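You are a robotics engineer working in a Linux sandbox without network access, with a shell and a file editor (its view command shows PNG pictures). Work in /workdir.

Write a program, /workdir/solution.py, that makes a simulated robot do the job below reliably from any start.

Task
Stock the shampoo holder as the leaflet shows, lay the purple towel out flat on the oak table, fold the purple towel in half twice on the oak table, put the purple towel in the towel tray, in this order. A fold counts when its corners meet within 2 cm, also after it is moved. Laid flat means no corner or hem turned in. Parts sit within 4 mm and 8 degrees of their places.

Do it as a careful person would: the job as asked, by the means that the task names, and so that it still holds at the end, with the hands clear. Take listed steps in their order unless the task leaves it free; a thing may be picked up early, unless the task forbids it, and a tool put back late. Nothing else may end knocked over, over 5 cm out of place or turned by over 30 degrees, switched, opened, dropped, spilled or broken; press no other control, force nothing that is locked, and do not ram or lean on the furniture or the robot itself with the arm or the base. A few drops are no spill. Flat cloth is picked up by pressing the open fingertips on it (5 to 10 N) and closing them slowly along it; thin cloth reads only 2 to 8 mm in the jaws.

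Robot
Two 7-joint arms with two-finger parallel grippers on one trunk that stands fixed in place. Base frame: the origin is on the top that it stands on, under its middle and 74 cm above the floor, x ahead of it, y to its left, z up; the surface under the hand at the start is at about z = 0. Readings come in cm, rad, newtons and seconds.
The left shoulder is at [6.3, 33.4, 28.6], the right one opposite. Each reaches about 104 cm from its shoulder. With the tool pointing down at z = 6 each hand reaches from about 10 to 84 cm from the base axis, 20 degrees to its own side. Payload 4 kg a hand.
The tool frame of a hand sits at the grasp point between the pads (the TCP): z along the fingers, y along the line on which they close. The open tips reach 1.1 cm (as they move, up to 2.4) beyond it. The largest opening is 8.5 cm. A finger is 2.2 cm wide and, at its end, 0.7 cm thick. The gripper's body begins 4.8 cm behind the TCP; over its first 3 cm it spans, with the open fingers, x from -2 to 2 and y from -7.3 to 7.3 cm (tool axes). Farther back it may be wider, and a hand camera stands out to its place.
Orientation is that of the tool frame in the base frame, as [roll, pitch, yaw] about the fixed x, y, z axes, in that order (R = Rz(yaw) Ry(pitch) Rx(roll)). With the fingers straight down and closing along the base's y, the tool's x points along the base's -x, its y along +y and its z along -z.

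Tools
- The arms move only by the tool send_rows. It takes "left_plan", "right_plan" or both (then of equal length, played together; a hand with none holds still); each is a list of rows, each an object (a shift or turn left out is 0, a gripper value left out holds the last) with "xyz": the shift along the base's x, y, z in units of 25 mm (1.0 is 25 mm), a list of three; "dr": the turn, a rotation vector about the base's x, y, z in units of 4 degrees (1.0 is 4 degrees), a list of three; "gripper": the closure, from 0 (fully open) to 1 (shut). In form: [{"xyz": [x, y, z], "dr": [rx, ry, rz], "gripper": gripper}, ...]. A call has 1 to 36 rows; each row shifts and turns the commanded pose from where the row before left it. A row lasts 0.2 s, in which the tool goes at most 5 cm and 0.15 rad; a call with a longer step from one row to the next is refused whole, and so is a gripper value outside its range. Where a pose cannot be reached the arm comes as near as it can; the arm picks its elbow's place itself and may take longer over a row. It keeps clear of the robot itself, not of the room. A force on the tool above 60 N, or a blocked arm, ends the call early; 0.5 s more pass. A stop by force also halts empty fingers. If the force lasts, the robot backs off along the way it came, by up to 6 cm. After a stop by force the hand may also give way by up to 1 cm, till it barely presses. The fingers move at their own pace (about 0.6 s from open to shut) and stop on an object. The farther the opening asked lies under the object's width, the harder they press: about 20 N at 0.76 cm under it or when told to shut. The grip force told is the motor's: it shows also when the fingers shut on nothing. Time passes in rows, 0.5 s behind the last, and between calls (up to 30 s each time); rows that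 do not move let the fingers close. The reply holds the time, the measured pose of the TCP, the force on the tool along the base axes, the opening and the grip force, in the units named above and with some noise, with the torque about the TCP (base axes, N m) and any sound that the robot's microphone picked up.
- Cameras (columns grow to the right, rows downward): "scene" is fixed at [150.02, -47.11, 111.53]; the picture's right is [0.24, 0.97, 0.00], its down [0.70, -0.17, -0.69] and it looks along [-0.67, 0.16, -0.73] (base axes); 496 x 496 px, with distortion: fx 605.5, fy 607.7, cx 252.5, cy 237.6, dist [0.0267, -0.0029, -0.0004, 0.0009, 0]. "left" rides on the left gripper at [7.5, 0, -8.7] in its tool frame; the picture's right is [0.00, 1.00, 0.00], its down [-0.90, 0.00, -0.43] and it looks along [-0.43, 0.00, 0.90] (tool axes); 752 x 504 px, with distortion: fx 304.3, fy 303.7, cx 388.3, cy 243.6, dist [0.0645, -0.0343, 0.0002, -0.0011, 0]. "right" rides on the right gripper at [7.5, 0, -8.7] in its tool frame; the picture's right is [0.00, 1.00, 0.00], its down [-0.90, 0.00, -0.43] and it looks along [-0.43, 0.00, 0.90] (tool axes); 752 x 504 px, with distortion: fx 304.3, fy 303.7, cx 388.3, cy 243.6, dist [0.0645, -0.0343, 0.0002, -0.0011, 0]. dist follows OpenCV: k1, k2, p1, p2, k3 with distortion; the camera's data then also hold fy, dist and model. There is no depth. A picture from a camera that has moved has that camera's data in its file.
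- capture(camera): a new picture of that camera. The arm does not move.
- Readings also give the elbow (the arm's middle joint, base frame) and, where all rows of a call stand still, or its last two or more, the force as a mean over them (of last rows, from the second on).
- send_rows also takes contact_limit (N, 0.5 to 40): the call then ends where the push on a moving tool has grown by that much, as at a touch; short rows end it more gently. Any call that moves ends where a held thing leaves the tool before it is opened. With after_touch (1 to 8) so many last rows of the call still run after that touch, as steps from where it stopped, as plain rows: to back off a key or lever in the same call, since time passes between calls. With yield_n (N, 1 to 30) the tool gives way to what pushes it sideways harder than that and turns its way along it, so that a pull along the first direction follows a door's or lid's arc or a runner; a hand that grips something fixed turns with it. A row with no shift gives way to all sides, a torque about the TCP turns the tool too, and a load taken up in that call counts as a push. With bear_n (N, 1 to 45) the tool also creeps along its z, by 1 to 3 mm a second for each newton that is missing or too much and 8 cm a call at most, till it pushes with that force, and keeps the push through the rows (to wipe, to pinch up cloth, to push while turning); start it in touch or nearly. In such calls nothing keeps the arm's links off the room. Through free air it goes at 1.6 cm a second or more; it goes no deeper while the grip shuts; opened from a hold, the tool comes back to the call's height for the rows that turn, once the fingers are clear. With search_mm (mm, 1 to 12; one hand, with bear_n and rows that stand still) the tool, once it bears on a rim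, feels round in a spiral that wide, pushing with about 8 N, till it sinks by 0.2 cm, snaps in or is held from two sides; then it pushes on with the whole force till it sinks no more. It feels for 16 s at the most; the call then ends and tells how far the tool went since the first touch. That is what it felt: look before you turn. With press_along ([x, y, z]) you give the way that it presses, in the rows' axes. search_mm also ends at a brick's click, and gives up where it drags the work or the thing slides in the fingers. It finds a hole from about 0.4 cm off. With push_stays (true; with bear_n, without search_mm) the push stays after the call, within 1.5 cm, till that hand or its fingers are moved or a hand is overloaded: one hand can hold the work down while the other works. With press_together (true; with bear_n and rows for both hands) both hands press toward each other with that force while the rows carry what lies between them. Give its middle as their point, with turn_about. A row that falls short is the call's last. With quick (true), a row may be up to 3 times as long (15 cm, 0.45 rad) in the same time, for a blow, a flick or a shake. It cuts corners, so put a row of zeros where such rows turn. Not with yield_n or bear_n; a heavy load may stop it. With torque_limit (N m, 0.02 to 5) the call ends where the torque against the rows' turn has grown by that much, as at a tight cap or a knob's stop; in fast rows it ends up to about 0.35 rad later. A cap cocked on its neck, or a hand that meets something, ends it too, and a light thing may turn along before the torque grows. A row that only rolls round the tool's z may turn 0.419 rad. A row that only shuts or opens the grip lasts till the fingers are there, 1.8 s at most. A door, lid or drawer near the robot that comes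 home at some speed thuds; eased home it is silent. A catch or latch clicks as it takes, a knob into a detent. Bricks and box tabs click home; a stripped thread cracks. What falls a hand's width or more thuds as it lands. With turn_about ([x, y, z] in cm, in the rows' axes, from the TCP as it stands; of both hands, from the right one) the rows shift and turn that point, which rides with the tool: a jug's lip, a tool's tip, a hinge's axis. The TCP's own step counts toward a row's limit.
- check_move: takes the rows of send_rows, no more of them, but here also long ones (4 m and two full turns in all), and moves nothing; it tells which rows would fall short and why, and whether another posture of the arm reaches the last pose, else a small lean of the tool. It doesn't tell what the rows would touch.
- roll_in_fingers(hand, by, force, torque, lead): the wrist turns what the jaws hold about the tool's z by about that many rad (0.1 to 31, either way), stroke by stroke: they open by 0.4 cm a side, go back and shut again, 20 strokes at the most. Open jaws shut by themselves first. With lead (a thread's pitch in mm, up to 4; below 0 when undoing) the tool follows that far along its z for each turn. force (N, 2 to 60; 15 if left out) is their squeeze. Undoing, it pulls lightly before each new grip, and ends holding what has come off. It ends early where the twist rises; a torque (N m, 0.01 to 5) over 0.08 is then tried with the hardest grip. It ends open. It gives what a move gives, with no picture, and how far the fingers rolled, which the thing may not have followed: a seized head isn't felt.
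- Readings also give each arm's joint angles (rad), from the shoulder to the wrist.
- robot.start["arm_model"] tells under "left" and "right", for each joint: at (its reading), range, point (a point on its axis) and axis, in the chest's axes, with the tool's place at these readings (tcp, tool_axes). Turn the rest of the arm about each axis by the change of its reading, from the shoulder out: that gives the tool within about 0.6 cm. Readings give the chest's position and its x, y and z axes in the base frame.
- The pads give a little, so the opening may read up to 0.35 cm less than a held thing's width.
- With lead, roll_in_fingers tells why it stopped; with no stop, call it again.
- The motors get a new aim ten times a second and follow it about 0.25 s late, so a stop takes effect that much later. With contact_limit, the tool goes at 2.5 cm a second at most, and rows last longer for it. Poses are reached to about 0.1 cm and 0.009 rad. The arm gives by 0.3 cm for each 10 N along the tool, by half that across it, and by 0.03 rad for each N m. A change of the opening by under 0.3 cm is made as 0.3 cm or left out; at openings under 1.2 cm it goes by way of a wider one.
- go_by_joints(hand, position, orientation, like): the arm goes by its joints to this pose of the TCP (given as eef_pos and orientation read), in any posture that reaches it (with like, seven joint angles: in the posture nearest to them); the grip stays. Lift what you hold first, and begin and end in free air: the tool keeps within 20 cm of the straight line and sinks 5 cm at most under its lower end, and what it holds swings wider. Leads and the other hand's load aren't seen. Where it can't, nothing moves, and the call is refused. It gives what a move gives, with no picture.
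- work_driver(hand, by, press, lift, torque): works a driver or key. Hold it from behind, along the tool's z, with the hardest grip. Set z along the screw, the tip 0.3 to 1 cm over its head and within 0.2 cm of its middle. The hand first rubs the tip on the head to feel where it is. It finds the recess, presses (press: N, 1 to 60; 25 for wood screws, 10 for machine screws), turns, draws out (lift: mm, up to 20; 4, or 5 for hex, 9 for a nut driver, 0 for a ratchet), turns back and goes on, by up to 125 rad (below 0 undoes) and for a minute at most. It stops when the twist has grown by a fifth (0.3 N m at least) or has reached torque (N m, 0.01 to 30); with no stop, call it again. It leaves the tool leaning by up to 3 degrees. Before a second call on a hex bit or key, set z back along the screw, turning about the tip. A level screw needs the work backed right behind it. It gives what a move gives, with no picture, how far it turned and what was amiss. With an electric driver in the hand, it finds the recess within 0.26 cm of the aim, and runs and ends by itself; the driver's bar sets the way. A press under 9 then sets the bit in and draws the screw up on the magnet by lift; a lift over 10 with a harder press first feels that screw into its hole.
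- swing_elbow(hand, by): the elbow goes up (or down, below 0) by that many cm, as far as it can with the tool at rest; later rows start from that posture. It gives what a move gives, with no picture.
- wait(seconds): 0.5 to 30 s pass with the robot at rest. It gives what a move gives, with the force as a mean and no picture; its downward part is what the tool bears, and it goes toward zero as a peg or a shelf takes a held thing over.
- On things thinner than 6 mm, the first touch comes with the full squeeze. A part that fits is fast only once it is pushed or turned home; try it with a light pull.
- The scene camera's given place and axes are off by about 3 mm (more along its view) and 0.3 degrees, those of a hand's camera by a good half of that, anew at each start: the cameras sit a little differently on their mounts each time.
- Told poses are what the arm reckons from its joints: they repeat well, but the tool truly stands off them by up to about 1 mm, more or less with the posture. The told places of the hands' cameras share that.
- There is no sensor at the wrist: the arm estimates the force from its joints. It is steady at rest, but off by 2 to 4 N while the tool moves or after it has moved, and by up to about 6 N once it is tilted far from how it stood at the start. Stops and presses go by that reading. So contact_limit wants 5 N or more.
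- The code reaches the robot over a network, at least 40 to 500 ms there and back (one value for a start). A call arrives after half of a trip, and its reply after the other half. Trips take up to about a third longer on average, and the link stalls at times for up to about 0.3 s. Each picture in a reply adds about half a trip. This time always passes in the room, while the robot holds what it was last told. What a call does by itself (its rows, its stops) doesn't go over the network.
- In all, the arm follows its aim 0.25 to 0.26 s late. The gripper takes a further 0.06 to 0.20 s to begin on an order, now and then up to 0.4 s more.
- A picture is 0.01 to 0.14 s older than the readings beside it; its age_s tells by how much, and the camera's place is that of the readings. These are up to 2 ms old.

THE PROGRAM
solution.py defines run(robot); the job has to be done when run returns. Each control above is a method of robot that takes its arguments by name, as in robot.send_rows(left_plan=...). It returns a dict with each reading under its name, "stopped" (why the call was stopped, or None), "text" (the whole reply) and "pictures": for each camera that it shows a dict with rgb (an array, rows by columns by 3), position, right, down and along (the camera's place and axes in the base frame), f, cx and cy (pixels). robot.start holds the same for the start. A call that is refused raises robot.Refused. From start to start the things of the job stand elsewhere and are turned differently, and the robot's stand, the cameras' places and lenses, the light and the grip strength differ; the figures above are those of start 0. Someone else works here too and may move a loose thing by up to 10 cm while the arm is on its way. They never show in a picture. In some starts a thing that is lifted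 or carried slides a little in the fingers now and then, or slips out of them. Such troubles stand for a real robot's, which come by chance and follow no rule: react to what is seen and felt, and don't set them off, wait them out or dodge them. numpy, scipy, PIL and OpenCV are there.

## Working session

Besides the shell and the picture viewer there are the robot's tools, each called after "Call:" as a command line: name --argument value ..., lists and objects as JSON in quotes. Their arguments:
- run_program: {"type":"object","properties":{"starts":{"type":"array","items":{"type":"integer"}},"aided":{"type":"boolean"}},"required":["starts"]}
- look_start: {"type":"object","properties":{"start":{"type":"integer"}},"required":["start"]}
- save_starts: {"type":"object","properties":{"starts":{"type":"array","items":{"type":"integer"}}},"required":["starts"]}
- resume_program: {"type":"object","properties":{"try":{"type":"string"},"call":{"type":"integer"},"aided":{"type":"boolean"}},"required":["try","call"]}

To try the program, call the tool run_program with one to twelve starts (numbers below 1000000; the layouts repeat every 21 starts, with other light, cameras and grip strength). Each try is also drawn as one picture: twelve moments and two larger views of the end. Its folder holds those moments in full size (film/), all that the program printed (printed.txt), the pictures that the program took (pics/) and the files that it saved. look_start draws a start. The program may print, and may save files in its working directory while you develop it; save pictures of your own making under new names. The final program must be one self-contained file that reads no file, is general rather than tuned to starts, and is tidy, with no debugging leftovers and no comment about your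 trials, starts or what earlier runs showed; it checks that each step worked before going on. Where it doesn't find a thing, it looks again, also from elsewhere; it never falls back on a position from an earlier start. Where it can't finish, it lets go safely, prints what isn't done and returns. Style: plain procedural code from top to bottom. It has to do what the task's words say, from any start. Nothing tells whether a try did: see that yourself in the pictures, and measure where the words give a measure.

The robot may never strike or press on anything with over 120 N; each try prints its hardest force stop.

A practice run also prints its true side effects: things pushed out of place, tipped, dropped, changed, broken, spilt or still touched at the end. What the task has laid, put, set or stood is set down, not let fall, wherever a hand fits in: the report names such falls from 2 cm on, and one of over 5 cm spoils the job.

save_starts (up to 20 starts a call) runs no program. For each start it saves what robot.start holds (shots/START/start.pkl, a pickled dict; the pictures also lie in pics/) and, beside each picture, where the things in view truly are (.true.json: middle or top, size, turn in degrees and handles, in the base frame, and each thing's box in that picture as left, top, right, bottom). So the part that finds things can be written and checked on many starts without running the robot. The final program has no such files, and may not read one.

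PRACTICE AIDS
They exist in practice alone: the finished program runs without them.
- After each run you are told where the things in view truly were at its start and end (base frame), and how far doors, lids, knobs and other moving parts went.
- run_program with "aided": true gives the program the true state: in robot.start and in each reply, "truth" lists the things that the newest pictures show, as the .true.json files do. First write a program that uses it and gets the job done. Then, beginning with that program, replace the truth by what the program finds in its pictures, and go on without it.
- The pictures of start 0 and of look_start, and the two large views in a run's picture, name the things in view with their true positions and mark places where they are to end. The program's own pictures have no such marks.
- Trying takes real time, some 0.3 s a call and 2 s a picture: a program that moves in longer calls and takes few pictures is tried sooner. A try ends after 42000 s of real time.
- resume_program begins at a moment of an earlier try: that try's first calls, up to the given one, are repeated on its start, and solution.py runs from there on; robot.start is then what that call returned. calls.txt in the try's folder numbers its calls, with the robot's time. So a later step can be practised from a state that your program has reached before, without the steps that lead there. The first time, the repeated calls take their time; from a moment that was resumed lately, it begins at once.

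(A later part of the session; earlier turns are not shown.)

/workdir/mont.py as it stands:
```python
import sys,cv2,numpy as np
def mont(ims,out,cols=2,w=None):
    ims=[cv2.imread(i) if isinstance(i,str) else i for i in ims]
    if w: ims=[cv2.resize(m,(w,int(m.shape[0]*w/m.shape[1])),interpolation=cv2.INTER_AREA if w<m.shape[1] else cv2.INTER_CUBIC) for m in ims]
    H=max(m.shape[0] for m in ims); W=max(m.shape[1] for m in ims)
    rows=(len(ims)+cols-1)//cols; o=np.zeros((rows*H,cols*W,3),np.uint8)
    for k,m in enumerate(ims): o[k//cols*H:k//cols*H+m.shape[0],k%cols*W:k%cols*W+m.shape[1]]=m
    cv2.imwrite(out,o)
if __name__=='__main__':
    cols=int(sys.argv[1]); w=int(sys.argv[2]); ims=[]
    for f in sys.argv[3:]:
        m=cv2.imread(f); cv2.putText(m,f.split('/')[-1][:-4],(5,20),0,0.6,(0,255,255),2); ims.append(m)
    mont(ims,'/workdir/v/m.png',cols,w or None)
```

```bash
cd /workdir; cat src/b_see.py
```

```text
# ---------------------------------------------------------------- the things of the job

TABLE, TRAY, LEAFLET, HOLDER = (119.0, 73.5), (20.0, 29.0), (42.0, 19.3), (17.25, 13.7)
LEAFLET_TOP = (-4.3, 26.5)
PLATE = 0.8

# In the leaflet's order. Sections are (radius, bottom, top); seats are in the holder's frame, its label at -y.
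BOTTLE = dict(sections=[(1.9, 0.0, 8.8), (1.35, 8.8, 11.5)], coloured=(2.5, 5.0, 8.0), grip=(3.8, 6.8), ring=(2.35, 3.0))
PARTS = {
    'shampoo bottle': dict(BOTTLE, colour='teal', seat=(-5.92, 3.58)),
    'rinse bottle': dict(BOTTLE, colour='pink', seat=(0.0, 3.58)),
    'tonic bottle': dict(BOTTLE, colour='green', seat=(5.92, 3.58)),
    'mask tub': dict(sections=[(2.45, 0.0, 4.2)], coloured=(4.2,), grip=(4.9, 2.9), ring=(2.85, 2.2),
                     colour='yellow', seat=(-3.9, -2.88)),
    'scalp brush': dict(sections=[(2.6, 1.0, 2.4), (1.2, 2.4, 4.7)], coloured=(2.5, 4.0), grip=(2.4, 4.0), ring=(3.0, 2.2),
                        colour='orange', seat=(3.9, -2.88)),
}
# Range of hue in degrees and least saturation, in the plane of log(red / green) and log(blue / green).
COLOURS = {'teal': (150, 215, 0.35), 'pink': (-8, 36, 0.25), 'green': (-140, -102, 0.5),
           'yellow': (-101, -72, 0.6), 'orange': (-69, -30, 0.85), 'purple': (41, 85, 0.25)}
SURVEY = [(0.8, 44, 44, -0.55), (0.2, 50, 44, -0.55), (-0.45, 50, 44, -0.55), (-0.45, 46, 38, 0.0), (0.3, 46, 38, 0.0)]
CELL = 0.5
GRID = np.stack(np.meshgrid(np.arange(-50, 110, CELL), np.arange(-100, 100, CELL)), -1)


# ---------------------------------------------------------------- pictures

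def ramp(value, middle, width):
    return np.clip(0.5 + (value - middle) / width, 0, 1).astype(np.float32)


def project(view, points):
    """Pixel places of points; those behind the camera or far outside its field land off the picture."""
    x, y, z = np.moveaxis((points - view['position']) @ view['axes'].T, -1, 0)
    x, y = x / np.maximum(z, 1e-3), y / np.maximum(z, 1e-3)
    far = (x * x + y * y > 2.4) | (z < 1)
    x, y = np.where(far, 0, x), np.where(far, 0, y)
    k1, k2, p1, p2, k3 = view['dist']
    r = x * x + y * y
    gain = 1 + r * (k1 + r * (k2 + r * k3))
    column = view['f'] * (x * gain + 2 * p1 * x * y + p2 * (r + 2 * x * x)) + view['cx']
    row = view['fy'] * (y * gain + p1 * (r + 2 * y * y) + 2 * p2 * x * y) + view['cy']
    return np.where(far[..., None], -50.0, np.stack([column, row], -1))


def sample(view, layer, points):
    """A layer's values where the points show in the view, and whether they show there."""
    pixels = np.moveaxis(project(view, points)[..., ::-1], -1, 0)
    return [ndimage.map_coordinates(view[name], pixels, order=order) for name, order in ((layer, 1), ('usable', 0))]


def blank_out(view, points):
    """Marks the convex outline of some points as unusable."""
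    local = (points - view['position']) @ view['axes'].T
    pixels = local[:, :2] / np.maximum(local[:, 2:], 0.3) * view['f'] * 1.015 + (view['cx'], view['cy'])
    cv2.fillConvexPoly(view['usable'], cv2.convexHull(np.clip(pixels, -9999, 9999).astype(np.int32)), 0)


def digest(camera, picture):
    """A picture as a view: the camera's data and one layer, from 0 to 1, for each kind of surface."""
    view = {key: picture[key] for key in ('f', 'cx', 'cy')}
    view.update(camera=camera, fy=picture.get('fy', picture['f']), dist=picture.get('dist', np.zeros(5)),
                axes=np.array([picture[key] for key in ('right', 'down', 'along')], float))
    view['position'] = np.array(picture['position'], float) + state.get(('mount', camera), np.zeros(3)) @ view['axes']
    rgb = cv2.GaussianBlur(np.asarray(picture['rgb'], np.float32), (0, 0), 0.7) + 6
    red, blue = np.log(rgb[..., 0] / rgb[..., 1]), np.log(rgb[..., 2] / rgb[..., 1])
    light = rgb.max(-1)
    wood = (red > 0.05) & (red < 0.5) & (blue < -0.27) & (blue > -0.6) & (light > 90)
    oak_red, oak_blue, oak_light = [np.median(x[wood]) for x in (red, blue, light)] if wood.sum() > 500 else (0.23, -0.38, 190)
    red = red - np.clip(oak_red + 0.6 * oak_blue, -0.05, 0.12)
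    hue, saturation = np.degrees(np.arctan2(blue, red)), np.hypot(red, blue)
    for name, (low, high, least) in COLOURS.items():
        off = abs((hue - (low + high) / 2 + 180) % 360 - 180)
        view[name] = ramp(-off, (low - high) / 2, 8) * ramp(saturation, least, 0.3 * least) * ramp(light, 35, 20)
    view['dark'] = ramp(-light, -0.55 * oak_light, 0.3 * oak_light) * ramp(-saturation, -0.4, 0.15)
    view['pale'] = ramp(light, 0.5 * oak_light, 0.2 * oak_light) * ramp(-saturation, -0.18, 0.08)
    view['oak'] = (ramp(-blue, -0.62 * oak_blue, 0.08) * ramp(red, 0.0, 0.06) * ramp(light, 0.35 * oak_light, 20)
                   * (1 - view['yellow']) * (1 - view['orange']))
    view['thing'] = 1 - view['oak']
    view['light'] = light / oak_light
    view['shade'] = -np.sqrt(view['light'])
    view['usable'] = np.ones(light.shape, np.float32)
    if camera in HANDS:
        (position, rotation), width = pose(camera), opening(camera)
        tip = fingertip(width) + 0.2
        finger = [(x * across, y, z) for x in (-1, 1) for across, z, sides in
                  ((1.3, tip, (width / 2 - 0.2, width / 2 + 1.0)), (1.7, tip - 4, (width / 2 - 0.3, width / 2 + 2.4)),
                   (2.3, -5.5, (1.0, 7.8))) for y in sides]
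        palm = [(x, y, z) for x in (-2.3, 2.3) for y in (-9, 9) for z in (-4.7, -9)]
        for corners in (np.array(finger), np.array(finger) * (1, -1, 1), np.array(palm)):
            blank_out(view, position + corners @ rotation.T)
    return view


def without(view, names):
    """The view with the leaflet's print, the holder's rings or some parts left out."""
    view = dict(view, usable=view['usable'].copy())
    for name in names:
        if name == 'leaflet':
            blank_out(view, placed(world[name], leaflet_card()))
        for x, y, _, _, _, radius, top in blocks.get(name, []):
            if radius > 0:
                rim = (x, y) + (radius + 0.15) * direction(np.linspace(0, 2 * np.pi, 16, endpoint=False))
                blank_out(view, np.vstack([at_height(rim, 0.0), at_height(rim, top + 0.2)]))
    return view


def look(camera):
    return digest(camera, call('capture', camera=camera)['pictures'][camera])


def from_above(views, layer, height=0.0):
    """A layer on the map's grid: its mean and its greatest value over the views, and where any of them sees."""
    values, seen = np.moveaxis([sample(view, layer, at_height(GRID, height)) for view in views], 1, 0)
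    return (values * seen).sum(0) / np.maximum(seen.sum(0), 1), (values * seen).max(0), seen.max(0)


def within(place, size, points=GRID):
    """How far each point lies inside a rectangle."""
    offset, axis = points[..., :2] - place[:2], direction(place[2])
    return np.minimum(size[0] / 2 - abs(offset @ axis), size[1] / 2 - abs(offset @ normal(axis)))


def find_rectangle(inside, around, size, border=3.0):
    """The place of the rectangle that best covers one map and is bordered by another, and its score up to 1."""
    side = int(np.hypot(*GRID.shape[:2]))
    inner, outer = [tuple(2 * int((extent / 2 + more) / CELL) + 1 for extent in size) for more in (0, border)]
    share = np.prod(inner) / np.prod(outer)
    best = (-np.inf, None)
    for yaw in np.radians(np.arange(0, 180, 3)):
        axes = np.array([direction(yaw), normal(direction(yaw))]).T
        mapping = np.c_[axes, np.array(GRID.shape[1::-1]) / 2 - axes @ (side / 2, side / 2)]
        first, second = [cv2.warpAffine(image.astype(np.float32), mapping, (side, side), flags=cv2.WARP_INVERSE_MAP)
                         for image in (inside, around)]
        score = (cv2.blur(first, inner) + (cv2.blur(second, outer) - share * cv2.blur(second, inner)) / (1 - share)) / 2
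        _, top, _, cell = cv2.minMaxLoc(score)
        if top > best[0]:
            best = (top, np.r_[GRID[0, 0] + CELL * (mapping @ (*cell, 1)), yaw])
    return best[1], best[0]


def polygon_outline(corners, spacing=1.0):
    """The outline of a flat polygon: from any eye, its points, their tangents and their outward directions."""
    points, tangents = [], []
    for start, end in zip(corners, np.roll(corners, -1, 0)):
        shares = np.linspace(0.08, 0.92, int(length(end - start) / spacing))[:, None]
        points.append(start + shares * (end - start))
        tangents.append(np.tile(unit(end - start), (len(shares), 1)))
    points, tangents = np.concatenate(points), np.concatenate(tangents)
    return lambda eye: (points, tangents, points - corners.mean(0))


def round_outline(sections):
    """The same for a stack of cylinders along z, whose outline depends on the eye."""
    def outline(eye):
        pieces = []
        for radius, bottom, top in sections:
            graze = np.arccos(min(radius / length(eye[:2]), 1.0))
            angles = np.linspace(-np.pi, np.pi, 48, endpoint=False)
            near_end, far_end = (top, bottom) if eye[2] > (top + bottom) / 2 else (bottom, top)
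            heights = np.where((abs(angles) < graze) & ((eye[2] > top) | (eye[2] < bottom)), far_end, near_end)
            flank = np.arange(bottom, top, 0.3) if graze > 0.3 else np.zeros(0)
            radial = direction(bearing(eye) + np.r_[angles, [graze] * len(flank), [-graze] * len(flank)])
            points = at_height(radius * radial, np.r_[heights, flank, flank])
            tangents = np.vstack([at_height(normal(radial[:len(angles)]), 0.0), np.tile(UP, (2 * len(flank), 1))])
            pieces.append((points, tangents, points - (top + bottom) / 2 * UP))
        points, tangents, outward = map(np.concatenate, zip(*pieces))
        rays = eye + (points - eye) * np.linspace(0.5, 1.6, 220)[:, None, None]
        inside = [(length(rays[..., :2]) < radius - 0.05) & (rays[..., 2] > bottom) & (rays[..., 2] < top)
                  for radius, bottom, top in sections]
        free = ~np.any(inside, (0, 1))
        return points[free], tangents[free], outward[free]
    return outline


def fit_outline(views, layer, frame, outline, freedoms, coarse, fine):
    """Moves a frame (origin, rotation) till the thing's outline lies where the layer falls off.

    Freedoms are the allowed motions, each a shift and a turn. Returns the frame and the mean fall, up to 1."""
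    (origin, rotation), quality = frame, 0.0
    for band in np.geomspace(coarse, fine, 8):
        steps, found = np.linspace(-band, band, 21), []
        for view in views:
            points, tangents, outward = (part @ rotation.T for part in outline((view['position'] - origin) @ rotation))
            across = unit(np.cross(origin + points - view['position'], tangents))
            across *= np.sign((across * outward).sum(1, keepdims=True))
            values, seen = sample(view, layer, origin + points + steps[:, None, None] * across)
            falls = np.maximum(values[:-2] - values[2:], 0) ** 2
            offsets = steps[1:-1] @ falls / (falls.sum(0) + 1e-9)
            strength = np.maximum(values[:7].mean(0) - values[-7:].mean(0), 0)
            motion = np.c_[across, np.cross(points, across)] @ freedoms.T
            found.append(np.c_[offsets, strength, length(points), motion][seen.min(0) > 0])
        found = np.concatenate(found)
        if len(found) < 10:
            return frame, 0.0
        offsets, strength, motion, change = found[:, 0], found[:, 1], found[:, 3:], np.zeros(len(freedoms))
        damping = 0.02 * np.diag(length(freedoms[:, :3]) ** 2 + (found[:, 2].mean() * length(freedoms[:, 3:])) ** 2)
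        for scale in (1.0, 0.5, 0.25, 0.25):
            weights = strength / (1 + ((offsets - motion @ change) / (scale * band)) ** 2) ** 2
            change = np.linalg.solve(motion.T * weights @ motion + damping, motion.T * weights @ offsets)
        twist = change @ freedoms
        origin, rotation, quality = origin + twist[:3], turned(twist[3:]) @ rotation, strength.mean()
    return (origin, rotation), quality


def fit_place(views, layer, place, corners, coarse, fine):
    """The same for a flat polygon on a thing that can slide and turn on the table."""
    frame = at_height(place, 0.0), turned(place[2] * UP)
    outline = polygon_outline(corners, np.ptp(corners[:, 0]) / 40)
    (origin, rotation), quality = fit_outline(views, layer, frame, outline, np.eye(6)[[0, 1, 5]], coarse, fine)
    return np.r_[origin[:2], bearing(rotation[:, 0])], quality


# ---------------------------------------------------------------- finding the things

def note(name, place):
    """Records where a thing stands and the room that it takes."""
    place = world[name] = np.array(place, float)

    def box(centre, size, top):
        return (*placed(place, centre), place[2], size[0] / 2, size[1] / 2, 0, top)

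    if name in PARTS:
        base = PLATE if name in state['stocked'] else 0.0
        blocks[name] = [(*place, 0, 0, radius, base + top) for radius, _, top in PARTS[name]['sections']]
    elif name == 'holder':
        rings = [(*placed(place, part['seat']), 0, 0, 0, *part['ring']) for part in PARTS.values()]
        blocks[name] = [box((0, 0), HOLDER, PLATE)] + rings
    elif name == 'tray':
        rims = [box((side * (TRAY[0] / 2 - 0.3), 0), (0.6, TRAY[1]), 2.2) for side in (-1, 1)]
        blocks[name] = rims + [box((0, side * (TRAY[1] / 2 - 0.3)), (TRAY[0], 0.6), 2.2) for side in (-1, 1)]
    elif name == 'leaflet':
        fronts = np.linspace(LEAFLET[1] / 2, LEAFLET_TOP[0], 9)[:-1]
        tops = np.linspace(0, LEAFLET_TOP[1], 9)[1:]
        blocks[name] = [box((0, (front - 6.0) / 2), (LEAFLET[0], front + 6.0), top) for front, top in zip(fronts, tops)]
        blocks[name].append(box((0, 0), LEAFLET, 2.0))


def leaflet_card():
    x, foot, (back, top) = LEAFLET[0] / 2, LEAFLET[1] / 2, LEAFLET_TOP
    return np.array([(x, foot, 0), (-x, foot, 0), (-x, back, top), (x, back, top)])


def find_furniture(views):
    """Finds table, tray, leaflet and holder."""
    oak, bare, seen = from_above(views, 'oak')
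    table, _ = find_rectangle(oak, 1 - oak, TABLE)
    note('table', fit_place(views[:-1], 'oak', table, at_height(rectangle(TABLE), 0.0), 3.0, 1.0)[0])
    on_table = within(world['table'], TABLE) > 0
    bare = bare * on_table
    covered = (1 - bare) * on_table * (1 - from_above(views, 'purple')[0])
    tray, tray_score = find_rectangle(covered * from_above(views, 'pale')[0], bare, TRAY)
    covered = covered * (within(tray, TRAY) < -1)
    leaflet, leaflet_score = find_rectangle(covered, bare, LEAFLET)
    guesses = [(*placed(leaflet, (shift, 0)), leaflet[2] + flip) for shift in (-5, 0, 5) for flip in (0, np.pi)]
    fits = [fit_place(views, 'thing', guess, leaflet_card(), 4.0, 1.2) for guess in guesses]
    leaflet = max(fits, key=lambda fit: fit[1])[0]
    covered = covered * (within(leaflet, LEAFLET) < -1)
    holder, holder_score = find_rectangle(covered * from_above(views, 'dark')[0], bare, HOLDER, 2.0)
    if min(tray_score, leaflet_score, holder_score) < 0.55:
        raise Trouble('the tray, the leaflet or the holder was not found')
    note('leaflet', leaflet)
    note('tray', fit_place(views, 'thing', tray, at_height(rectangle(TRAY), 2.2), 2.5, 1.0)[0])
    note('holder', fit_place(views, 'dark', holder, at_height(rectangle(HOLDER), PLATE), 1.5, 0.8)[0])


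def fit_part(views, name, frame, freedoms, coarse=1.5):
    """Fits a part's frame, at its foot with z along its axis, to the views."""
    views = [dict(without(view, ['leaflet']), own=np.maximum(view[PARTS[name]['colour']], view['pale'])) for view in views]
    return fit_outline(views, 'own', frame, round_outline(PARTS[name]['sections']), freedoms, coarse, 0.25)


def spot_part(views, name):
    """The place on the table over which the views agree best on a part's colour, and that agreement."""
    part, views = PARTS[name], [without(view, ['leaflet']) for view in views]
    cells = GRID[within(world['table'], TABLE) > -2]
    points = np.array([at_height(cells, height) for height in part['coloured']])
    values, seen = np.moveaxis([sample(view, part['colour'], points) for view in views], 1, 0)
    score = (values * seen).sum((0, 1)) / (seen.sum((0, 1)) + 0.5 * len(points))
    near = (score > 0.9 * score.max()) & (length(cells - cells[np.argmax(score)]) < 3)
    return (cells[near].mean(0) if near.any() else cells[0]), score.max()


def survey():
    """Looks the table over with all cameras and notes where everything stands."""
    views = []
    for hand in ('right', 'left'):
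        for azimuth, radius, height, tilt in SURVEY:
            try:
                travel(hand, overhead(hand, azimuth, radius, height, tilt), OPEN)
                views.append(look(hand))
            except Trouble:
                straighten(hand, overhead(hand, *SURVEY[0]))
        park(hand)
    views.append(look('scene'))
    find_furniture(views)
    for name in PARTS:
        place, score = spot_part(views, name)
        if score > 0.25:
            note(name, fit_part(views, name, place, 0.8)[0])
    return views


def viewpoint(hand, target, height, headings=HEADINGS, tilts=(-0.25, -0.45, -0.05, -0.65)):
    """A free pose, near to the present one, with the hand's camera at a height straight above a point."""
    angles = np.array([(heading, tilt) for tilt in tilts for heading in headings])
    rotations = np.array([tool(*pair) for pair in angles])
    positions = at_height(target, height) - rotations @ CAMERA
    room = np.minimum(slack(hand, positions, rotations), clearance(hand, (positions, rotations), OPEN) - 2)
    twists = posture(hand, positions, rotations)[4] - posture(hand, *pose(hand))[4]
    best = np.argmax(3 * np.minimum(room, 1.0) - 0.3 * abs(twists) - 2 * abs(angles[:, 1] - tilts[0]))
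    return (positions[best], rotations[best]) if room[best] > 0 else None


def look_down(hand, target, height, **choices):
    """A view from straight above a point, taken from higher up or nearer by if need be."""
    inward = unit(SHOULDER[hand][:2] - target[:2])
    for shift, rise in ((0, 0), (0, 6), (5, 0), (0, 14), (10, 6), (-8, 10), (20, 14)):
        goal = viewpoint(hand, target[:2] + shift * inward, height + rise, **choices)
        if goal is not None:
            travel(hand, goal, OPEN)
            return look(hand)
    raise Trouble('no viewpoint is within reach')
```

```bash
cd /workdir; cat src/c_stock.py src/z_dev.py exp/s2.py dev.py
```

```text
# ---------------------------------------------------------------- stocking the holder

PLATE = 0.45


def fit_holder(view, place):
    view = without(view, ['leaflet', 'holder'] + list(PARTS))
    return fit_outline([view], 'dark', place, flat_outline(HOLDER, PLATE, 0.4), 0.8, 0.09)


def calibrate(hand):
    """Looks at the holder from several sides, to learn how the camera sits and which way round the holder is."""
    views, fits = [], []
    start = bearing(world['holder'][:2] - SHOULDER[hand][:2])
    for turn, tilts in ((0.9, (-0.1, -0.3)), (2.4, (-0.7, -0.5)), (3.9, (-0.1, -0.3, -0.5)), (5.4, (-0.5, -0.3, -0.1))):
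        views.append(look_down(hand, world['holder'], 27, headings=start + turn + np.arange(-0.45, 0.5, 0.15), tilts=tilts))
        fits.append(fit_holder(views[-1], world['holder'])[0])
    rows = [np.c_[np.zeros((3, 2)), np.diag([0.05, 0.05, 0.1])]]
    for view, fit in zip(views, fits):
        ray = at_height(fit, PLATE) - view['position']
        rows.append(np.c_[np.eye(2), -(view['axes'][:, :2] - np.outer(view['axes'][:, 2], ray[:2] / ray[2])).T])
    solution = np.linalg.lstsq(np.vstack(rows), np.r_[np.zeros(3), np.array(fits)[:, :2].ravel()], rcond=None)[0]
    log('calib', hand, r1(fits, 2), r1(solution, 2), r1(np.vstack(rows) @ solution - np.r_[np.zeros(3), np.array(fits)[:, :2].ravel()], 2))
    state['mount', hand] = state.get(('mount', hand), 0) + solution[2:]
    place = np.r_[solution[:2], np.mean(fits, 0)[2]]
    label = np.array([(x, y, PLATE) for x in np.linspace(-1.4, 1.4, 20) for y in (-6.55, -6.35, -6.15)])
    sides = [place, place + (0, 0, np.pi)]
    light = [sum(np.prod(sample(view, 'light', placed(side, label)), 0).mean() for view in views) for side in sides]
    log('label', light)
    note('holder', sides[int(np.argmax(light))])


def seat(name):
    return placed(world['holder'], PARTS[name]['seat'])


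def grip_pose(name, foot, rotation):
    """The TCP's position when the pads hold a part that stands on a point."""
    width, height = PARTS[name]['grip']
    return foot + height * UP - (fingertip(width) - 1.1) * rotation[..., 2]


def lift_to_clear(name):
    """How far above its grip the hand must be for the fingertips to clear a part."""
    return PARTS[name]['sections'][-1][2] - PARTS[name]['grip'][1] + 3.0


def grip_room(hand, name, foot, rotations, gap, rise):
    """How roomy each way of holding a part is, on the straight way down to it."""
    positions = grip_pose(name, foot, rotations) + np.linspace(0, rise, 6)[:, None, None] * UP
    path = positions, np.broadcast_to(rotations, (6, *rotations.shape))
    free = clearance(hand, path, PARTS[name]['grip'][0] + gap, ignore=[name], alone=True).min(0)
    reach = slack(hand, *path).min(0)
    return np.minimum(free, 3.0) + np.minimum(reach, 4.0) / 2 - 20 * (np.maximum(0.1 - free, 0) + np.maximum(-reach, 0))


def plan_part(name):
    """The hand and the two rotations, equally tilted, with which to take a part and to put it in its seat."""
    best = (-np.inf,)
    for hand in HANDS:
        for tilt in (0.0, -0.15, 0.15, -0.3, 0.3, -0.45, 0.45, -0.6, 0.6, -0.75):
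            rotations = np.array([tool(heading, tilt) for heading in HEADINGS])
            take = grip_room(hand, name, at_height(world[name], 0.0), rotations, 3.0, lift_to_clear(name))
            put = grip_room(hand, name, at_height(seat(name), PLATE), rotations, 1.6, 13.0)
            score = take.max() + put.max() - 4 * abs(tilt) + 3 * (('mount', hand) in state)
            if score > best[0]:
                best = (score, hand, rotations[np.argmax(take)], rotations[np.argmax(put)], tilt, take.max(), put.max())
    log('plan', name, best[1], r1(best[4:], 2), r1([heading_of(best[2]), heading_of(best[3])]))
    return best[1:4]


def stock(name):
    part = PARTS[name]
    hand, take, put = plan_part(name)
    park(other(hand))
    if ('mount', hand) not in state:
        calibrate(hand)
        hand, take, put = plan_part(name)
    place, quality = fit_holder(look_down(hand, world['holder'], 27), world['holder'])
    log('holder', r1(place, 2), r1(quality, 2), TRUTH['shampoo holder']['centre'], TRUTH['shampoo holder']['yaw'])
    note('holder', place)
    view = look_down(hand, world[name], part['sections'][-1][2] + 17)
    place, quality = fit_part([view], name, world[name])
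    log('nadir', r1(place[:2], 2), r1(quality, 2), tr(name))
    note(name, place)
    hand, take, put = plan_part(name)
    width, rise = part['grip'][0], lift_to_clear(name)
    travel(hand, (grip_pose(name, at_height(world[name], rise), take), take), width + 3.0)
    place, quality = fit_part([look(hand)], name, world[name])
    log('pre', r1(place[:2], 2), r1(quality, 2), tr(name))
    move({hand: [(grip_pose(name, at_height(world[name], 0.0), take), take)]}, 1.5)
    set_opening([hand], width - 0.8)
    log('grip', opening(hand), state['reading'][hand + '_finger_force'], r1(force(hand)), tr(name))
    look(hand)
    foot = take.T @ (at_height(world[name], 0.0) - pose(hand)[0])
    load = np.array([(*(foot + height * take[2]), 0, radius) for radius, bottom, top in part['sections']
                     for height in np.arange(bottom + 1, top, 1.5)])
    del blocks[name]
    move({hand: [(pose(hand)[0] + 4 * UP, take)]}, 1.5)
    above = 13.0 if width < 4 and name != 'scalp brush' else 5.0
    travel(hand, (at_height(seat(name), above) - put @ foot, put), load=load, step=3.0)
    move({hand: [(at_height(seat(name), part['ring'][1] + 1.0) - put @ foot, put)]}, 1.5)
    look(hand)
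    log('hover', r1(seat(name), 2), opening(hand), tr(name), true_seat(name))
    done = move({hand: [(at_height(seat(name), PLATE - 0.6) - put @ foot, put)]}, 0.25, contact_limit=6)
    log('down', done, r1(pose(hand)[0] + put @ foot, 2), r1(force(hand)), tr(name))
    set_opening([hand], width + 1.6)
    move({hand: [(pose(hand)[0] + rise * UP, put)]}, 2.0)
    state['stocked'].add(name)
    note(name, (*seat(name), 0))
    look(hand)
    log('left', tr(name), true_seat(name))


# ---- development hooks
import builtins, pickle, time, traceback
_log = open('log.txt', 'a')
TRUTH = {}
def log(*a):
    builtins.print(f"[{state.get('reading', {}).get('clock', 0):.0f}]", *a, file=_log); _log.flush()
def r1(v, n=1): return np.round(np.array(v, float), n).tolist()
_call = call
def call(control, **arguments):
    r = _call(control, **arguments)
    state['calls'] = state.get('calls', 0) + 1
    for t in r.get('truth') or []: TRUTH[t['name']] = t
    if control != 'check_move':
        for l in r['text'].split('\n'):
            k = l.split(':')[0]
            if not (k in ('clock', 'chest position', 'chest axes', 'taken') or k.split('_', 1)[-1] in ('eef_pos', 'orientation', 'force', 'torque', 'width', 'finger_force', 'joint angles', 'elbow', 'mean force') or 'joints allow' in k or control == 'capture'):
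                log('   >', state['calls'], l[:200])
    return r
TN = {'shampoo bottle': 'small shampoo bottle', 'rinse bottle': 'small rinse bottle', 'tonic bottle': 'scalp tonic bottle', 'mask tub': 'small mask tub', 'scalp brush': 'scalp brush'}
def tr(name):
    t = TRUTH.get(TN.get(name, name), {})
    return [t.get('centre')] + [(k, v) for k, v in t.items() if k not in ('name', 'centre', 'box', 'size', 'yaw')]
def true_seat(name):
    t = TRUTH.get('shampoo holder')
    return t and r1(placed(np.array([*t['centre'][:2], np.radians(t['yaw'])]), PARTS[name]['seat']), 2)
_digest = digest
def digest(camera, picture):
    v = _digest(camera, picture)
    state['shots'] = n = state.get('shots', 0) + 1
    keep = {k: picture[k] for k in picture if k != 'rgb'}
    pickle.dump(dict(keep, name=camera, png=cv2.imencode('.png', np.asarray(picture['rgb']))[1], truth=dict(TRUTH), world=dict(world), blocks=dict(blocks),
                     state={k: x for k, x in state.items() if k not in ('robot', 'reading')},
                     reading={k: x for k, x in state['reading'].items() if k not in ('pictures', 'truth')}), open(f'shot{n:03d}.pkl', 'wb'))
    log('   shot', n, camera, 'call', state.get('calls'))
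    return v
def run(robot):
    state.update(robot=robot, reading=robot.start, stocked=set())
    for t in robot.start.get('truth') or []: TRUTH[t['name']] = t
    try:
        for h in HANDS: straighten(h, overhead(h, *SURVEY[0]))
        survey()
        for n in PARTS: stock(n)
        look_down('right', world['holder'], 32)
    except Exception: log(traceback.format_exc())
import pickle,glob,sys,time
import os
_src=''.join(open('/workdir/src/'+f).read() for f in sorted(os.listdir('/workdir/src')) if f[0] in 'abcde' and f.endswith('.py'))
exec(_src)
from mont import mont
def log(*a): print(*a)
def r1(v,n=1): return np.round(np.array(v,float),n).tolist()
TN={'shampoo bottle':'small shampoo bottle','rinse bottle':'small rinse bottle','tonic bottle':'scalp tonic bottle','mask tub':'small mask tub','scalp brush':'scalp brush'}
def shot(run,n):
    d=pickle.load(open(glob.glob(f'/workdir/runs/{run}*/shot{n:03d}.pkl')[0],'rb'))
    d['rgb']=cv2.imdecode(d['png'],1); state.clear(); state.update(d['state']); state['reading']=d['reading']
    world.clear(); world.update(d['world']); blocks.clear(); blocks.update(d['blocks'])
    v=digest(d['name'],d); v['rgb']=d['rgb']; v['T']=d['truth']; return v
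def show(v,pts=(),crop=None,scale=1,col=(0,0,255)):
    im=cv2.resize(v['rgb'][...,::-1],None,fx=scale,fy=scale,interpolation=cv2.INTER_CUBIC)
    for p in project(v,np.array(pts)) if len(pts) else []: cv2.circle(im,tuple(np.round((p+0.5)*scale-0.5).astype(int).tolist()),1,col,-1)
    if crop is not None:
        c=project(v,np.array(crop[0],float))*scale; h=crop[1]*scale
        im=cv2.getRectSubPix(im,(2*h,2*h),(float(c[0]),float(c[1])))
    return im
```

```bash
cd /workdir; cat exp/base.py; cat exp/e7.py; cat exp/e10.py; cat sv.py t_see.py t_dim3.py
```

```text
import time, json
import numpy as np, cv2
from scipy.spatial.transform import Rotation as Rot, Slerp

HANDS=('left','right')
G={}
def take(r):
    G['s']=r
    return r
def pos(h): return np.array(G['s'][h+'_eef_pos'],float)
def rot(h): return Rot.from_euler('xyz',G['s'][h+'_orientation']).as_matrix()
def width(h): return G['s'][h+'_width']
def down(psi,tilt=0.0):
    R=np.array([[-1,0,0],[0,1,0],[0,0,-1.0]])
    return Rot.from_euler('z',psi).as_matrix()@Rot.from_euler('y',-tilt).as_matrix()@R
def heading(R):
    return np.arctan2(-R[0,1],R[1,1])
SH={'left':np.array([6.0,33.0]),'right':np.array([6.0,-33.0])}
def azim(h,p): d=p[:2]-SH[h]; return np.arctan2(d[1],d[0])
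def wrap(a): return (a+np.pi)%(2*np.pi)-np.pi
def rows_between(poses):
    out=[]
    for (p0,R0),(p1,R1) in zip(poses,poses[1:]):
        out.append({'xyz':[float(v) for v in (p1-p0)/2.5],'dr':[float(v) for v in np.degrees(Rot.from_matrix(R1@R0.T).as_rotvec())/4]})
    return out
def seg(p0,R0,p1,R1,n,turn=None):
    out=[]
    if turn is None: turn=0
    Rz=lambda a:Rot.from_euler('z',a).as_matrix()
    rv=Rot.from_matrix(Rz(-turn)@R1@R0.T).as_rotvec()
    for i in range(1,n+1):
        t=i/n
        out.append((p0+(p1-p0)*t,Rz(turn*t)@Rot.from_rotvec(rv*t).as_matrix()@R0))
    return out
def move(goals,step=4.0,grip=None,turn=None,**kw):
    robot=G['robot']; n=1; turn=turn or {}
    goals={h:(np.array(p,float),rot(h) if R is None else R) for h,(p,R) in goals.items()}
    for h,(p,R) in goals.items():
        t=turn.get(h,0)
        ang=abs(t)+Rot.from_matrix(Rot.from_euler('z',-t).as_matrix()@R@rot(h).T).magnitude()
        n=max(n,int(np.ceil(np.linalg.norm(p-pos(h))/step)),int(np.ceil(ang/0.14)))
    plans={h:rows_between([(pos(h),rot(h))]+seg(pos(h),rot(h),p,R,n,turn.get(h))) for h,(p,R) in goals.items()}
    if grip is not None:
        for h in plans: plans[h][0]['gripper']=float(grip)
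    for i in range(0,n,36):
        r=take(robot.send_rows(**{h+'_plan':v[i:i+36] for h,v in plans.items()},**kw))
        if r['stopped']: print('stopped',r['stopped']); break
    return r
def rel(h):
    q=G['s'][h+'_joint angles'][6]
    return np.pi+(-q if h=='left' else q)
def go(h,p,psi,tilt=0.0,**kw):
    p=np.array(p,float)
    now=azim(h,pos(h))+rel(h); now+=wrap(heading(rot(h))-now)
    goal=azim(h,p)+(psi-azim(h,p))%(2*np.pi)
    return move({h:(p,down(psi,tilt))},turn={h:goal-now},**kw)
def grip(hs,g,n=1,**kw):
    if isinstance(hs,str): hs=[hs]
    return take(G['robot'].send_rows(**{h+'_plan':[{'gripper':float(g)}]*n for h in hs},**kw))
def show(tag,h=None):
    s=G['s']
    for k in ([h] if h else HANDS):
        print(f"{tag} t={s['clock']} real={time.time()-G['t0']:.0f} {k} p={s[k+'_eef_pos']} o={s[k+'_orientation']} F={s[k+'_force']} w={s[k+'_width']} gf={s[k+'_finger_force']} q={s[k+'_joint angles']} stop={s['stopped']} pics={list(s.get('pictures',{}))}")
def cap(c):
    r=G['robot'].capture(camera=c)
    for t in r.get('truth',[]) or []:
        G.setdefault('T',{})[t['name']]=t
        if t['name']=='purple towel': print('   towel',c,{k:v for k,v in t.items() if k not in('name','box')})
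    return r['pictures'][c]
def init(robot):
    G['robot']=robot; G['t0']=time.time(); take(robot.start)
    tr=robot.start.get('truth') or []
    G['T']={t['name']:t for t in tr}
def ext(w):
    s=(w/2-0.6)/5.7
    return 2.4-5.7*(1-np.sqrt(1-s*s))
def G_of(w): return float(np.clip(1-w/8.5,0,1))
def pinch(h,xy,psi,w=4.0,force=7,n=8,z0=2.0):
    robot=G['robot']
    go(h,[xy[0],xy[1],z0+ext(w)+4],psi,grip=G_of(w))
    go(h,[xy[0],xy[1],z0+ext(w)],psi); show('above',h)
    take(robot.send_rows(**{h+'_plan':[{'xyz':[0,0,-0.1]}]*int(z0/0.25+2)},contact_limit=5)); show('touch',h)
    take(robot.send_rows(**{h+'_plan':[{}]*2+[{'gripper':float(g)} for g in np.linspace(G_of(w),1,n)]+[{}]*2},bear_n=force)); show('shut',h)
def own(c='scene'):
    cap(c); return np.array(G['T']['purple towel']['own_corners'])
def path(plans,step=3.0,**kw):
    """plans: hand -> list of (p,R) waypoints"""
    robot=G['robot']; seq={h:[(pos(h),rot(h))] for h in plans}
    for k in range(len(next(iter(plans.values())))):
        n=1
        for h in plans:
            p0,R0=seq[h][-1]; p,R=plans[h][k]; R=R0 if R is None else R
            n=max(n,int(np.ceil(np.linalg.norm(np.array(p)-p0)/step)),int(np.ceil(Rot.from_matrix(R@R0.T).magnitude()/0.14)))
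        for h in plans:
            p0,R0=seq[h][-1]; p,R=plans[h][k]; R=R0 if R is None else R
            seq[h]+=seg(p0,R0,np.array(p,float),R,n)
    rows={h:rows_between(v) for h,v in seq.items()}; n=len(next(iter(rows.values())))
    for i in range(0,n,36):
        r=take(robot.send_rows(**{h+'_plan':v[i:i+36] for h,v in rows.items()},**kw))
        if r['stopped']: print('stopped',r['stopped']); break
def lean(h,p,psi,a):
    az=azim(h,np.array(p,float))
    return Rot.from_rotvec(a*np.array([np.sin(az),-np.cos(az),0])).as_matrix()@down(psi)
import builtins
_log=open('log.txt','a')
def print(*a):
    builtins.print(*a,file=_log); _log.flush()
def show(tag,h=None):
    s=G['s']
    for k in ([h] if h else HANDS):
        print(f"{tag} t={s['clock']} {k} p={s[k+'_eef_pos']} F={s[k+'_force']} w={s[k+'_width']} gf={s[k+'_finger_force']} {'STOP '+s['stopped'][:60] if s['stopped'] else ''}")
def cap(c):
    r=G['robot'].capture(camera=c)
    for t in r.get('truth',[]) or []:
        G.setdefault('T',{})[t['name']]=t
        if t['name']=='purple towel': print('   towel',c,t['own_corners'],t['top_z'],t['lies_open'])
    return r['pictures'][c]
def unit(v): v=np.array(v,float); return v/np.linalg.norm(v)
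def facing(h,p,d):
    """heading with closing axis along d, wrist near the middle of its range"""
    a=np.arctan2(d[1],d[0])+np.pi/2; az=azim(h,np.array(p))
    return min((a,a+np.pi),key=lambda x:abs(wrap(x-az-np.pi)))
def scoop(h,edge,d,w=4.0,out=0.5,ztip=0.15,roll=0.0,n=8,psi=None,tilt=0.0):
    """edge: point on the edge; d: inward unit direction"""
    robot=G['robot']; d=np.array([d[0],d[1],0.]); e=np.array([edge[0],edge[1],0.])
    c=e+d*(w/2-out)
    if psi is None: psi=facing(h,c,d)
    R=Rot.from_rotvec(-roll*np.cross([0,0,1],d)).as_matrix()@down(psi,tilt)
    at=lambda ww,z:c+np.array([0,0,z+1.1*abs(np.sin(tilt))])-R[:,2]*ext(ww)
    go(h,at(w,6),psi,tilt,grip=G_of(w))
    move({h:(at(w,1.5),R)})
    cmd=pos(h); rows=[]
    for ww,z in [(w,0.9),(w,0.5),(w,ztip),(w,ztip)]:
        p=at(ww,z); rows.append({'xyz':list((p-cmd)/2.5)}); cmd=p
    take(robot.send_rows(**{h+'_plan':rows})); show('press',h); rows=[]
    for ww in list(np.linspace(w,0,n+1)[1:])+[0,0]:
        p=at(max(ww,0.5),ztip); rows.append({'xyz':list((p-cmd)/2.5),'gripper':G_of(ww)}); cmd=p
    take(robot.send_rows(**{h+'_plan':rows})); show('shut',h)
def take(r):
    G['s']=r
    for l in r['text'].split('\n'):
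        k=l.split(':')[0]
        if not (k in('clock','chest position','chest axes') or k.split('_',1)[-1] in ('eef_pos','orientation','force','torque','width','finger_force','joint angles','elbow') or 'joints allow' in k): print('      >',l[:260])
    return r
def take(r):
    G['s']=r
    for l in r['text'].split('\n'):
        k=l.split(':')[0]
        if not (k in('clock','chest position','chest axes','taken') or k.split('_',1)[-1] in ('eef_pos','orientation','force','torque','width','finger_force','joint angles','elbow','mean force') or 'joints allow' in k): print('      >',l[:260])
    return r
def tc(): 
    r=G['robot'].check_move(left_plan=[{}])
    for t in r.get('truth',[]):
        if t['name']=='purple towel': G['T'][t['name']]=t
    return np.array(G['T']['purple towel']['own_corners'])
def nip(spec,w=4.0,out=0.5,ztip=0.1,roll=0.0,n=4,anchor=1.0,tilt=0.0):
    """spec: hand -> (edge point, inward direction[, psi])"""
    robot=G['robot']; F={}
    for h,sp in spec.items():
        d=np.array([sp[1][0],sp[1][1],0.]); e=np.array([sp[0][0],sp[0][1],0.]); c=e+d*(w/2-out)
        psi=sp[2] if len(sp)>2 else facing(h,c,d)
        R=Rot.from_rotvec(-roll*np.cross([0,0,1],d)).as_matrix()@down(psi,tilt)
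        F[h]=(c,d,R,psi)
    def at(h,ww,z):
        c,d,R,psi=F[h]
        return c+d*anchor*(w-ww)/2+np.array([0,0,z+1.1*abs(np.sin(tilt))+(ww/2+0.7)*abs(np.sin(roll))])-R[:,2]*ext(ww)
    for h in F: go(h,at(h,w,5),F[h][3],tilt,grip=G_of(w))
    move({h:(at(h,w,1.5),F[h][2]) for h in F})
    plan={}
    for h in F:
        cmd=pos(h); rows=[]
        for ww,z,g in [(w,0.8,w),(w,0.4,w),(w,ztip,w),(w,ztip,w)]+[(max(x,0.5),ztip,x) for x in list(np.linspace(w,0,n+1)[1:])+[0]]:
            p=at(h,ww,z); rows.append({'xyz':list((p-cmd)/2.5),'gripper':G_of(g)}); cmd=p
        plan[h+'_plan']=rows
    take(robot.send_rows(**plan))
    for h in F: show('shut',h)
def gaps(C):
    return ' '.join(f"{i}{j}:{np.round(C[i]-C[j],1).tolist()}" for i,j in ((0,1),(3,2),(0,3),(1,2)))
def fold_path(P,d,L,H,zend,n=10):
    out=[]
    for t in np.linspace(0,np.pi,n+1)[1:]:
        s=(1-np.cos(t))/2; s=0.5*s+0.5*t/np.pi
        out.append((P+np.array([*(d*L*s),H*np.sin(t)+zend*s]),None))
    return out
def clamp(h,e,d,w=6.0,out=1.0,zo=0.0,r0=0.25,r1=0.4,n=6,psi=None,anchor=1.0):
    robot=G['robot']; d=np.array([d[0],d[1],0.]); e=np.array([e[0],e[1],0.]); inner=e+d*(w*np.cos(r0)-out)
    if psi is None: psi=facing(h,e,d)
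    def at(ww,z):
        r=r1+(r0-r1)*ww/w; ww=max(ww,0.8)
        R=Rot.from_rotvec(-r*np.cross([0,0,1],d)).as_matrix()@down(psi)
        mid=inner-d*(ww/2*np.cos(r)+(1-anchor)*(w-ww)/2)+np.array([0,0,z+(ww/2+0.7)*np.sin(r)])
        return mid-R[:,2]*ext(ww),R
    go(h,at(w,6)[0],psi,grip=G_of(w)); move({h:at(w,2.5)})
    ps=[(pos(h),rot(h))]+[at(w,z) for z in (1.5,0.7,zo,zo)]
    take(robot.send_rows(**{h+'_plan':rows_between(ps)})); show('press',h)
    ws=list(np.linspace(w,0,n+1)[1:])+[0]
    rows=rows_between([ps[-1]]+[at(x,zo) for x in ws])
    for r,x in zip(rows,ws): r['gripper']=G_of(x)
    take(robot.send_rows(**{h+'_plan':rows})); show('shut',h)
    return psi
def run(robot):
    init(robot); C=own()
    e=unit(C[3,:2]-C[0,:2]); d=np.array([-e[1],e[0]])
    nip({'left':(C[0,:2]+e*1.8,d),'right':(C[3,:2]-e*1.8,d,np.arctan2(d[1],d[0])-np.pi/2)},w=3,out=0.5,n=3)
    P={h:pos(h) for h in HANDS}; tgt={'left':C[1,:2]+e*1.8-d*1.5,'right':C[2,:2]-e*1.8-d*1.5}
    path({h:fold_path(P[h],unit(tgt[h]-P[h][:2]),np.linalg.norm(tgt[h]-P[h][:2]),9,1.0) for h in HANDS},step=2); show('laid'); print(gaps(tc())); cap('scene'); cap('left')
    grip(HANDS,G_of(5)); print(gaps(tc())); cap('left')
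    path({h:[(pos(h)+[0,0,8],None)] for h in HANDS}); C=own(); print(gaps(C)); cap('left'); cap('right'); print('F1 done',G['s']['clock'])
    go('right',[50,-15,25],np.pi)
    a=(C[0,:2]+C[1,:2])/2; b=(C[2,:2]+C[3,:2])/2; e=unit(b-a)
    a=a-d*6.2; b=b-d*6.2
    nip({'left':(a,e)},w=4.5,out=0.7,n=4,ztip=0.2); cap('left')
    P=pos('left'); t=b-e*2.5
    path({'left':fold_path(P,unit(t-P[:2]),np.linalg.norm(t-P[:2]),15,2.0,14)},step=2); show('laid','left'); print(gaps(tc())); cap('scene'); cap('left')
    grip('left',G_of(6)); print(gaps(tc()))
    path({'left':[(pos('left')+[0,0,8],None)]}); C=own(); print(gaps(C)); cap('left')
    go('left',[44,18,15],np.pi,-0.2); cap('left')
def run(robot):
    init(robot); C=tc(); mode=MODE
    take(robot.wait(seconds=0.5))
    go('right',[50,-30,30],np.pi)
    print(mode)
    e,d=np.array([46.5,1.6]),unit([0,1])
    psi=clamp('left',e,d,w=mode[0],out=1.0,zo=mode[1],r0=mode[2],r1=mode[3]); cap('left'); print(gaps(tc()))
    P=pos('left')
    path({'left':[(P+[*(d*2),5],down(psi)),(P+[*(d*9),16],None),(P+[*(d*14),22],None)]},step=2); show('hang','left'); print(gaps(tc())); cap('scene')
    go('left',[60,35.2,26],psi+np.pi/2,step=2); print(gaps(tc()))
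    R=lean('left',[80,35,0],psi+np.pi/2,0.3)
    path({'left':[([58,35.2,22],None),([61,35.2,18],None),([72,35.2,10],R),([77,35.2,4.8],None)]},step=1.5); show('laid','left'); print(gaps(tc())); cap('left')
    grip('left',G_of(6)); print(gaps(tc()))
    path({'left':[(pos('left')+[-3,0,10],None)]}); C=own(); print(gaps(C)); cap('left')
import pickle,cv2,numpy as np,glob
def survey(s):
    shots,T=pickle.load(open(glob.glob(f'runs/*_start{s}/survey.pkl')[0],'rb'))
    for c in shots: c['rgb']=cv2.imdecode(c['rgb'],1)
    return shots,T
import sys,time
exec(open('src/a_core.py').read()+open('src/b_see.py').read())
from sv import *; from mont import mont
def views_of(s,ks=None):
    sh,T=survey(s); V=[]
    for k,c in enumerate(sh):
        if k==0 or (ks and k not in ks): continue
        if 'reading' in c: state['reading']=c['reading']
        V.append(digest(c['name'],c)); V[-1]['rgb']=c['rgb']
    return V,T
def err(name,t,per):
    c=t.get('centre') or t.get('top'); p=world[name]
    return f"{name} {np.round(p[:2]-c[:2],1).tolist()} {((np.degrees(p[2])-t['yaw']+per/2)%per-per/2):.1f}"
if __name__=='__main__':
  ims=[]
  for s in (42,43,23,45,46,47,48,49,50,51,52):
    V,T=views_of(s); state['stocked']=set(); t=time.time()
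    try: sc=find_furniture(V)
    except Trouble as e: print(s,e); continue
    print(s,np.round(sc[:3],2),np.round(sc[3],2),err('table',T['oak table'],180),err('tray',T['towel tray'],180),err('leaflet',T['shampoo holder leaflet'],360),err('holder',T['shampoo holder'],180),round(time.time()-t,1))
    o,b,seen=from_above(V,'oak'); ims.append((np.dstack([from_above(V,'dark')[0],o,b])[::-1]*255).astype(np.uint8))
  v=V[4]; ims.append(cv2.resize((v['rgb'][...,::-1]*(0.5+0.5*v['usable'][...,None])+60*(1-v['usable'][...,None])).astype(np.uint8),(320,214)))
  mont(ims,'v/m.png',6)
exec(open('/workdir/dev.py').read())
from scipy.optimize import minimize
RUNS=('020_start53','020_start54','020_start55','020_start56')
XY=np.eye(6)[:2]
def data(nm):
    k=list(PARTS).index(nm); out=[]
    for run in RUNS:
        V=[shot(run,17+6*k+j) for j in (0,1,2)]; v=V[0]
        f,q=fit_part([v],nm,(at_height(world[nm],0),np.eye(3)),XY)
        for v in V:
            w=dict(without(v,['leaflet']),own=np.maximum(v[PARTS[nm]['colour']],v['pale'])); out.append(({k:w[k] for k in('own','usable','position','axes','f','fy','cx','cy','dist')},f[0]))
    return out
def cost(sec,D):
    tot=[]
    for v,o in D:
        P,T,O=round_outline(sec)(v['position']-o); A=unit(np.cross(o+P-v['position'],T)); A*=np.sign((A*O).sum(1,keepdims=True))
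        st=np.linspace(-0.3,0.3,21); val,seen=sample(v,'own',o+P+st[:,None,None]*A); f=np.maximum(val[:-2]-val[2:],0)**2; off=st[1:-1]@f/(f.sum(0)+1e-9)
        s=np.maximum(val[:4].mean(0)-val[-4:].mean(0),0)*seen.min(0)
        tot.append((s*np.log1p((off/0.04)**2)).sum()/(s.sum()+1e-6))
    return np.mean(tot)
for nms,x0,mk in ((['shampoo bottle','rinse bottle','tonic bottle'],[1.9,0.1,8.2,1.35,11.35],lambda x:[(x[0],x[1],x[2]),(x[3],x[2],x[4])]),
   (['mask tub'],[2.35,0.1,2.45,3.1,4.1],lambda x:[(x[0],x[1],x[3]),(x[2],x[3],x[4])]),
   (['scalp brush'],[2.55,0.9,1.6,1.45,4.4],lambda x:[(x[0],x[1],x[2]),(x[3],x[2],x[4])])):
    for it in range(2):
        for nm in nms: PARTS[nm]['sections']=mk(x0)
        D=sum([data(nm) for nm in nms],[])
        r=minimize(lambda x:cost(mk(x),D),x0,method='Nelder-Mead',options=dict(maxfev=130,initial_simplex=np.vstack([x0,x0+0.08*np.eye(5)]))); print(nms[0],round(cost(mk(x0),D),3),round(r.fun,3),r1(r.x,2)); x0=r.x
```

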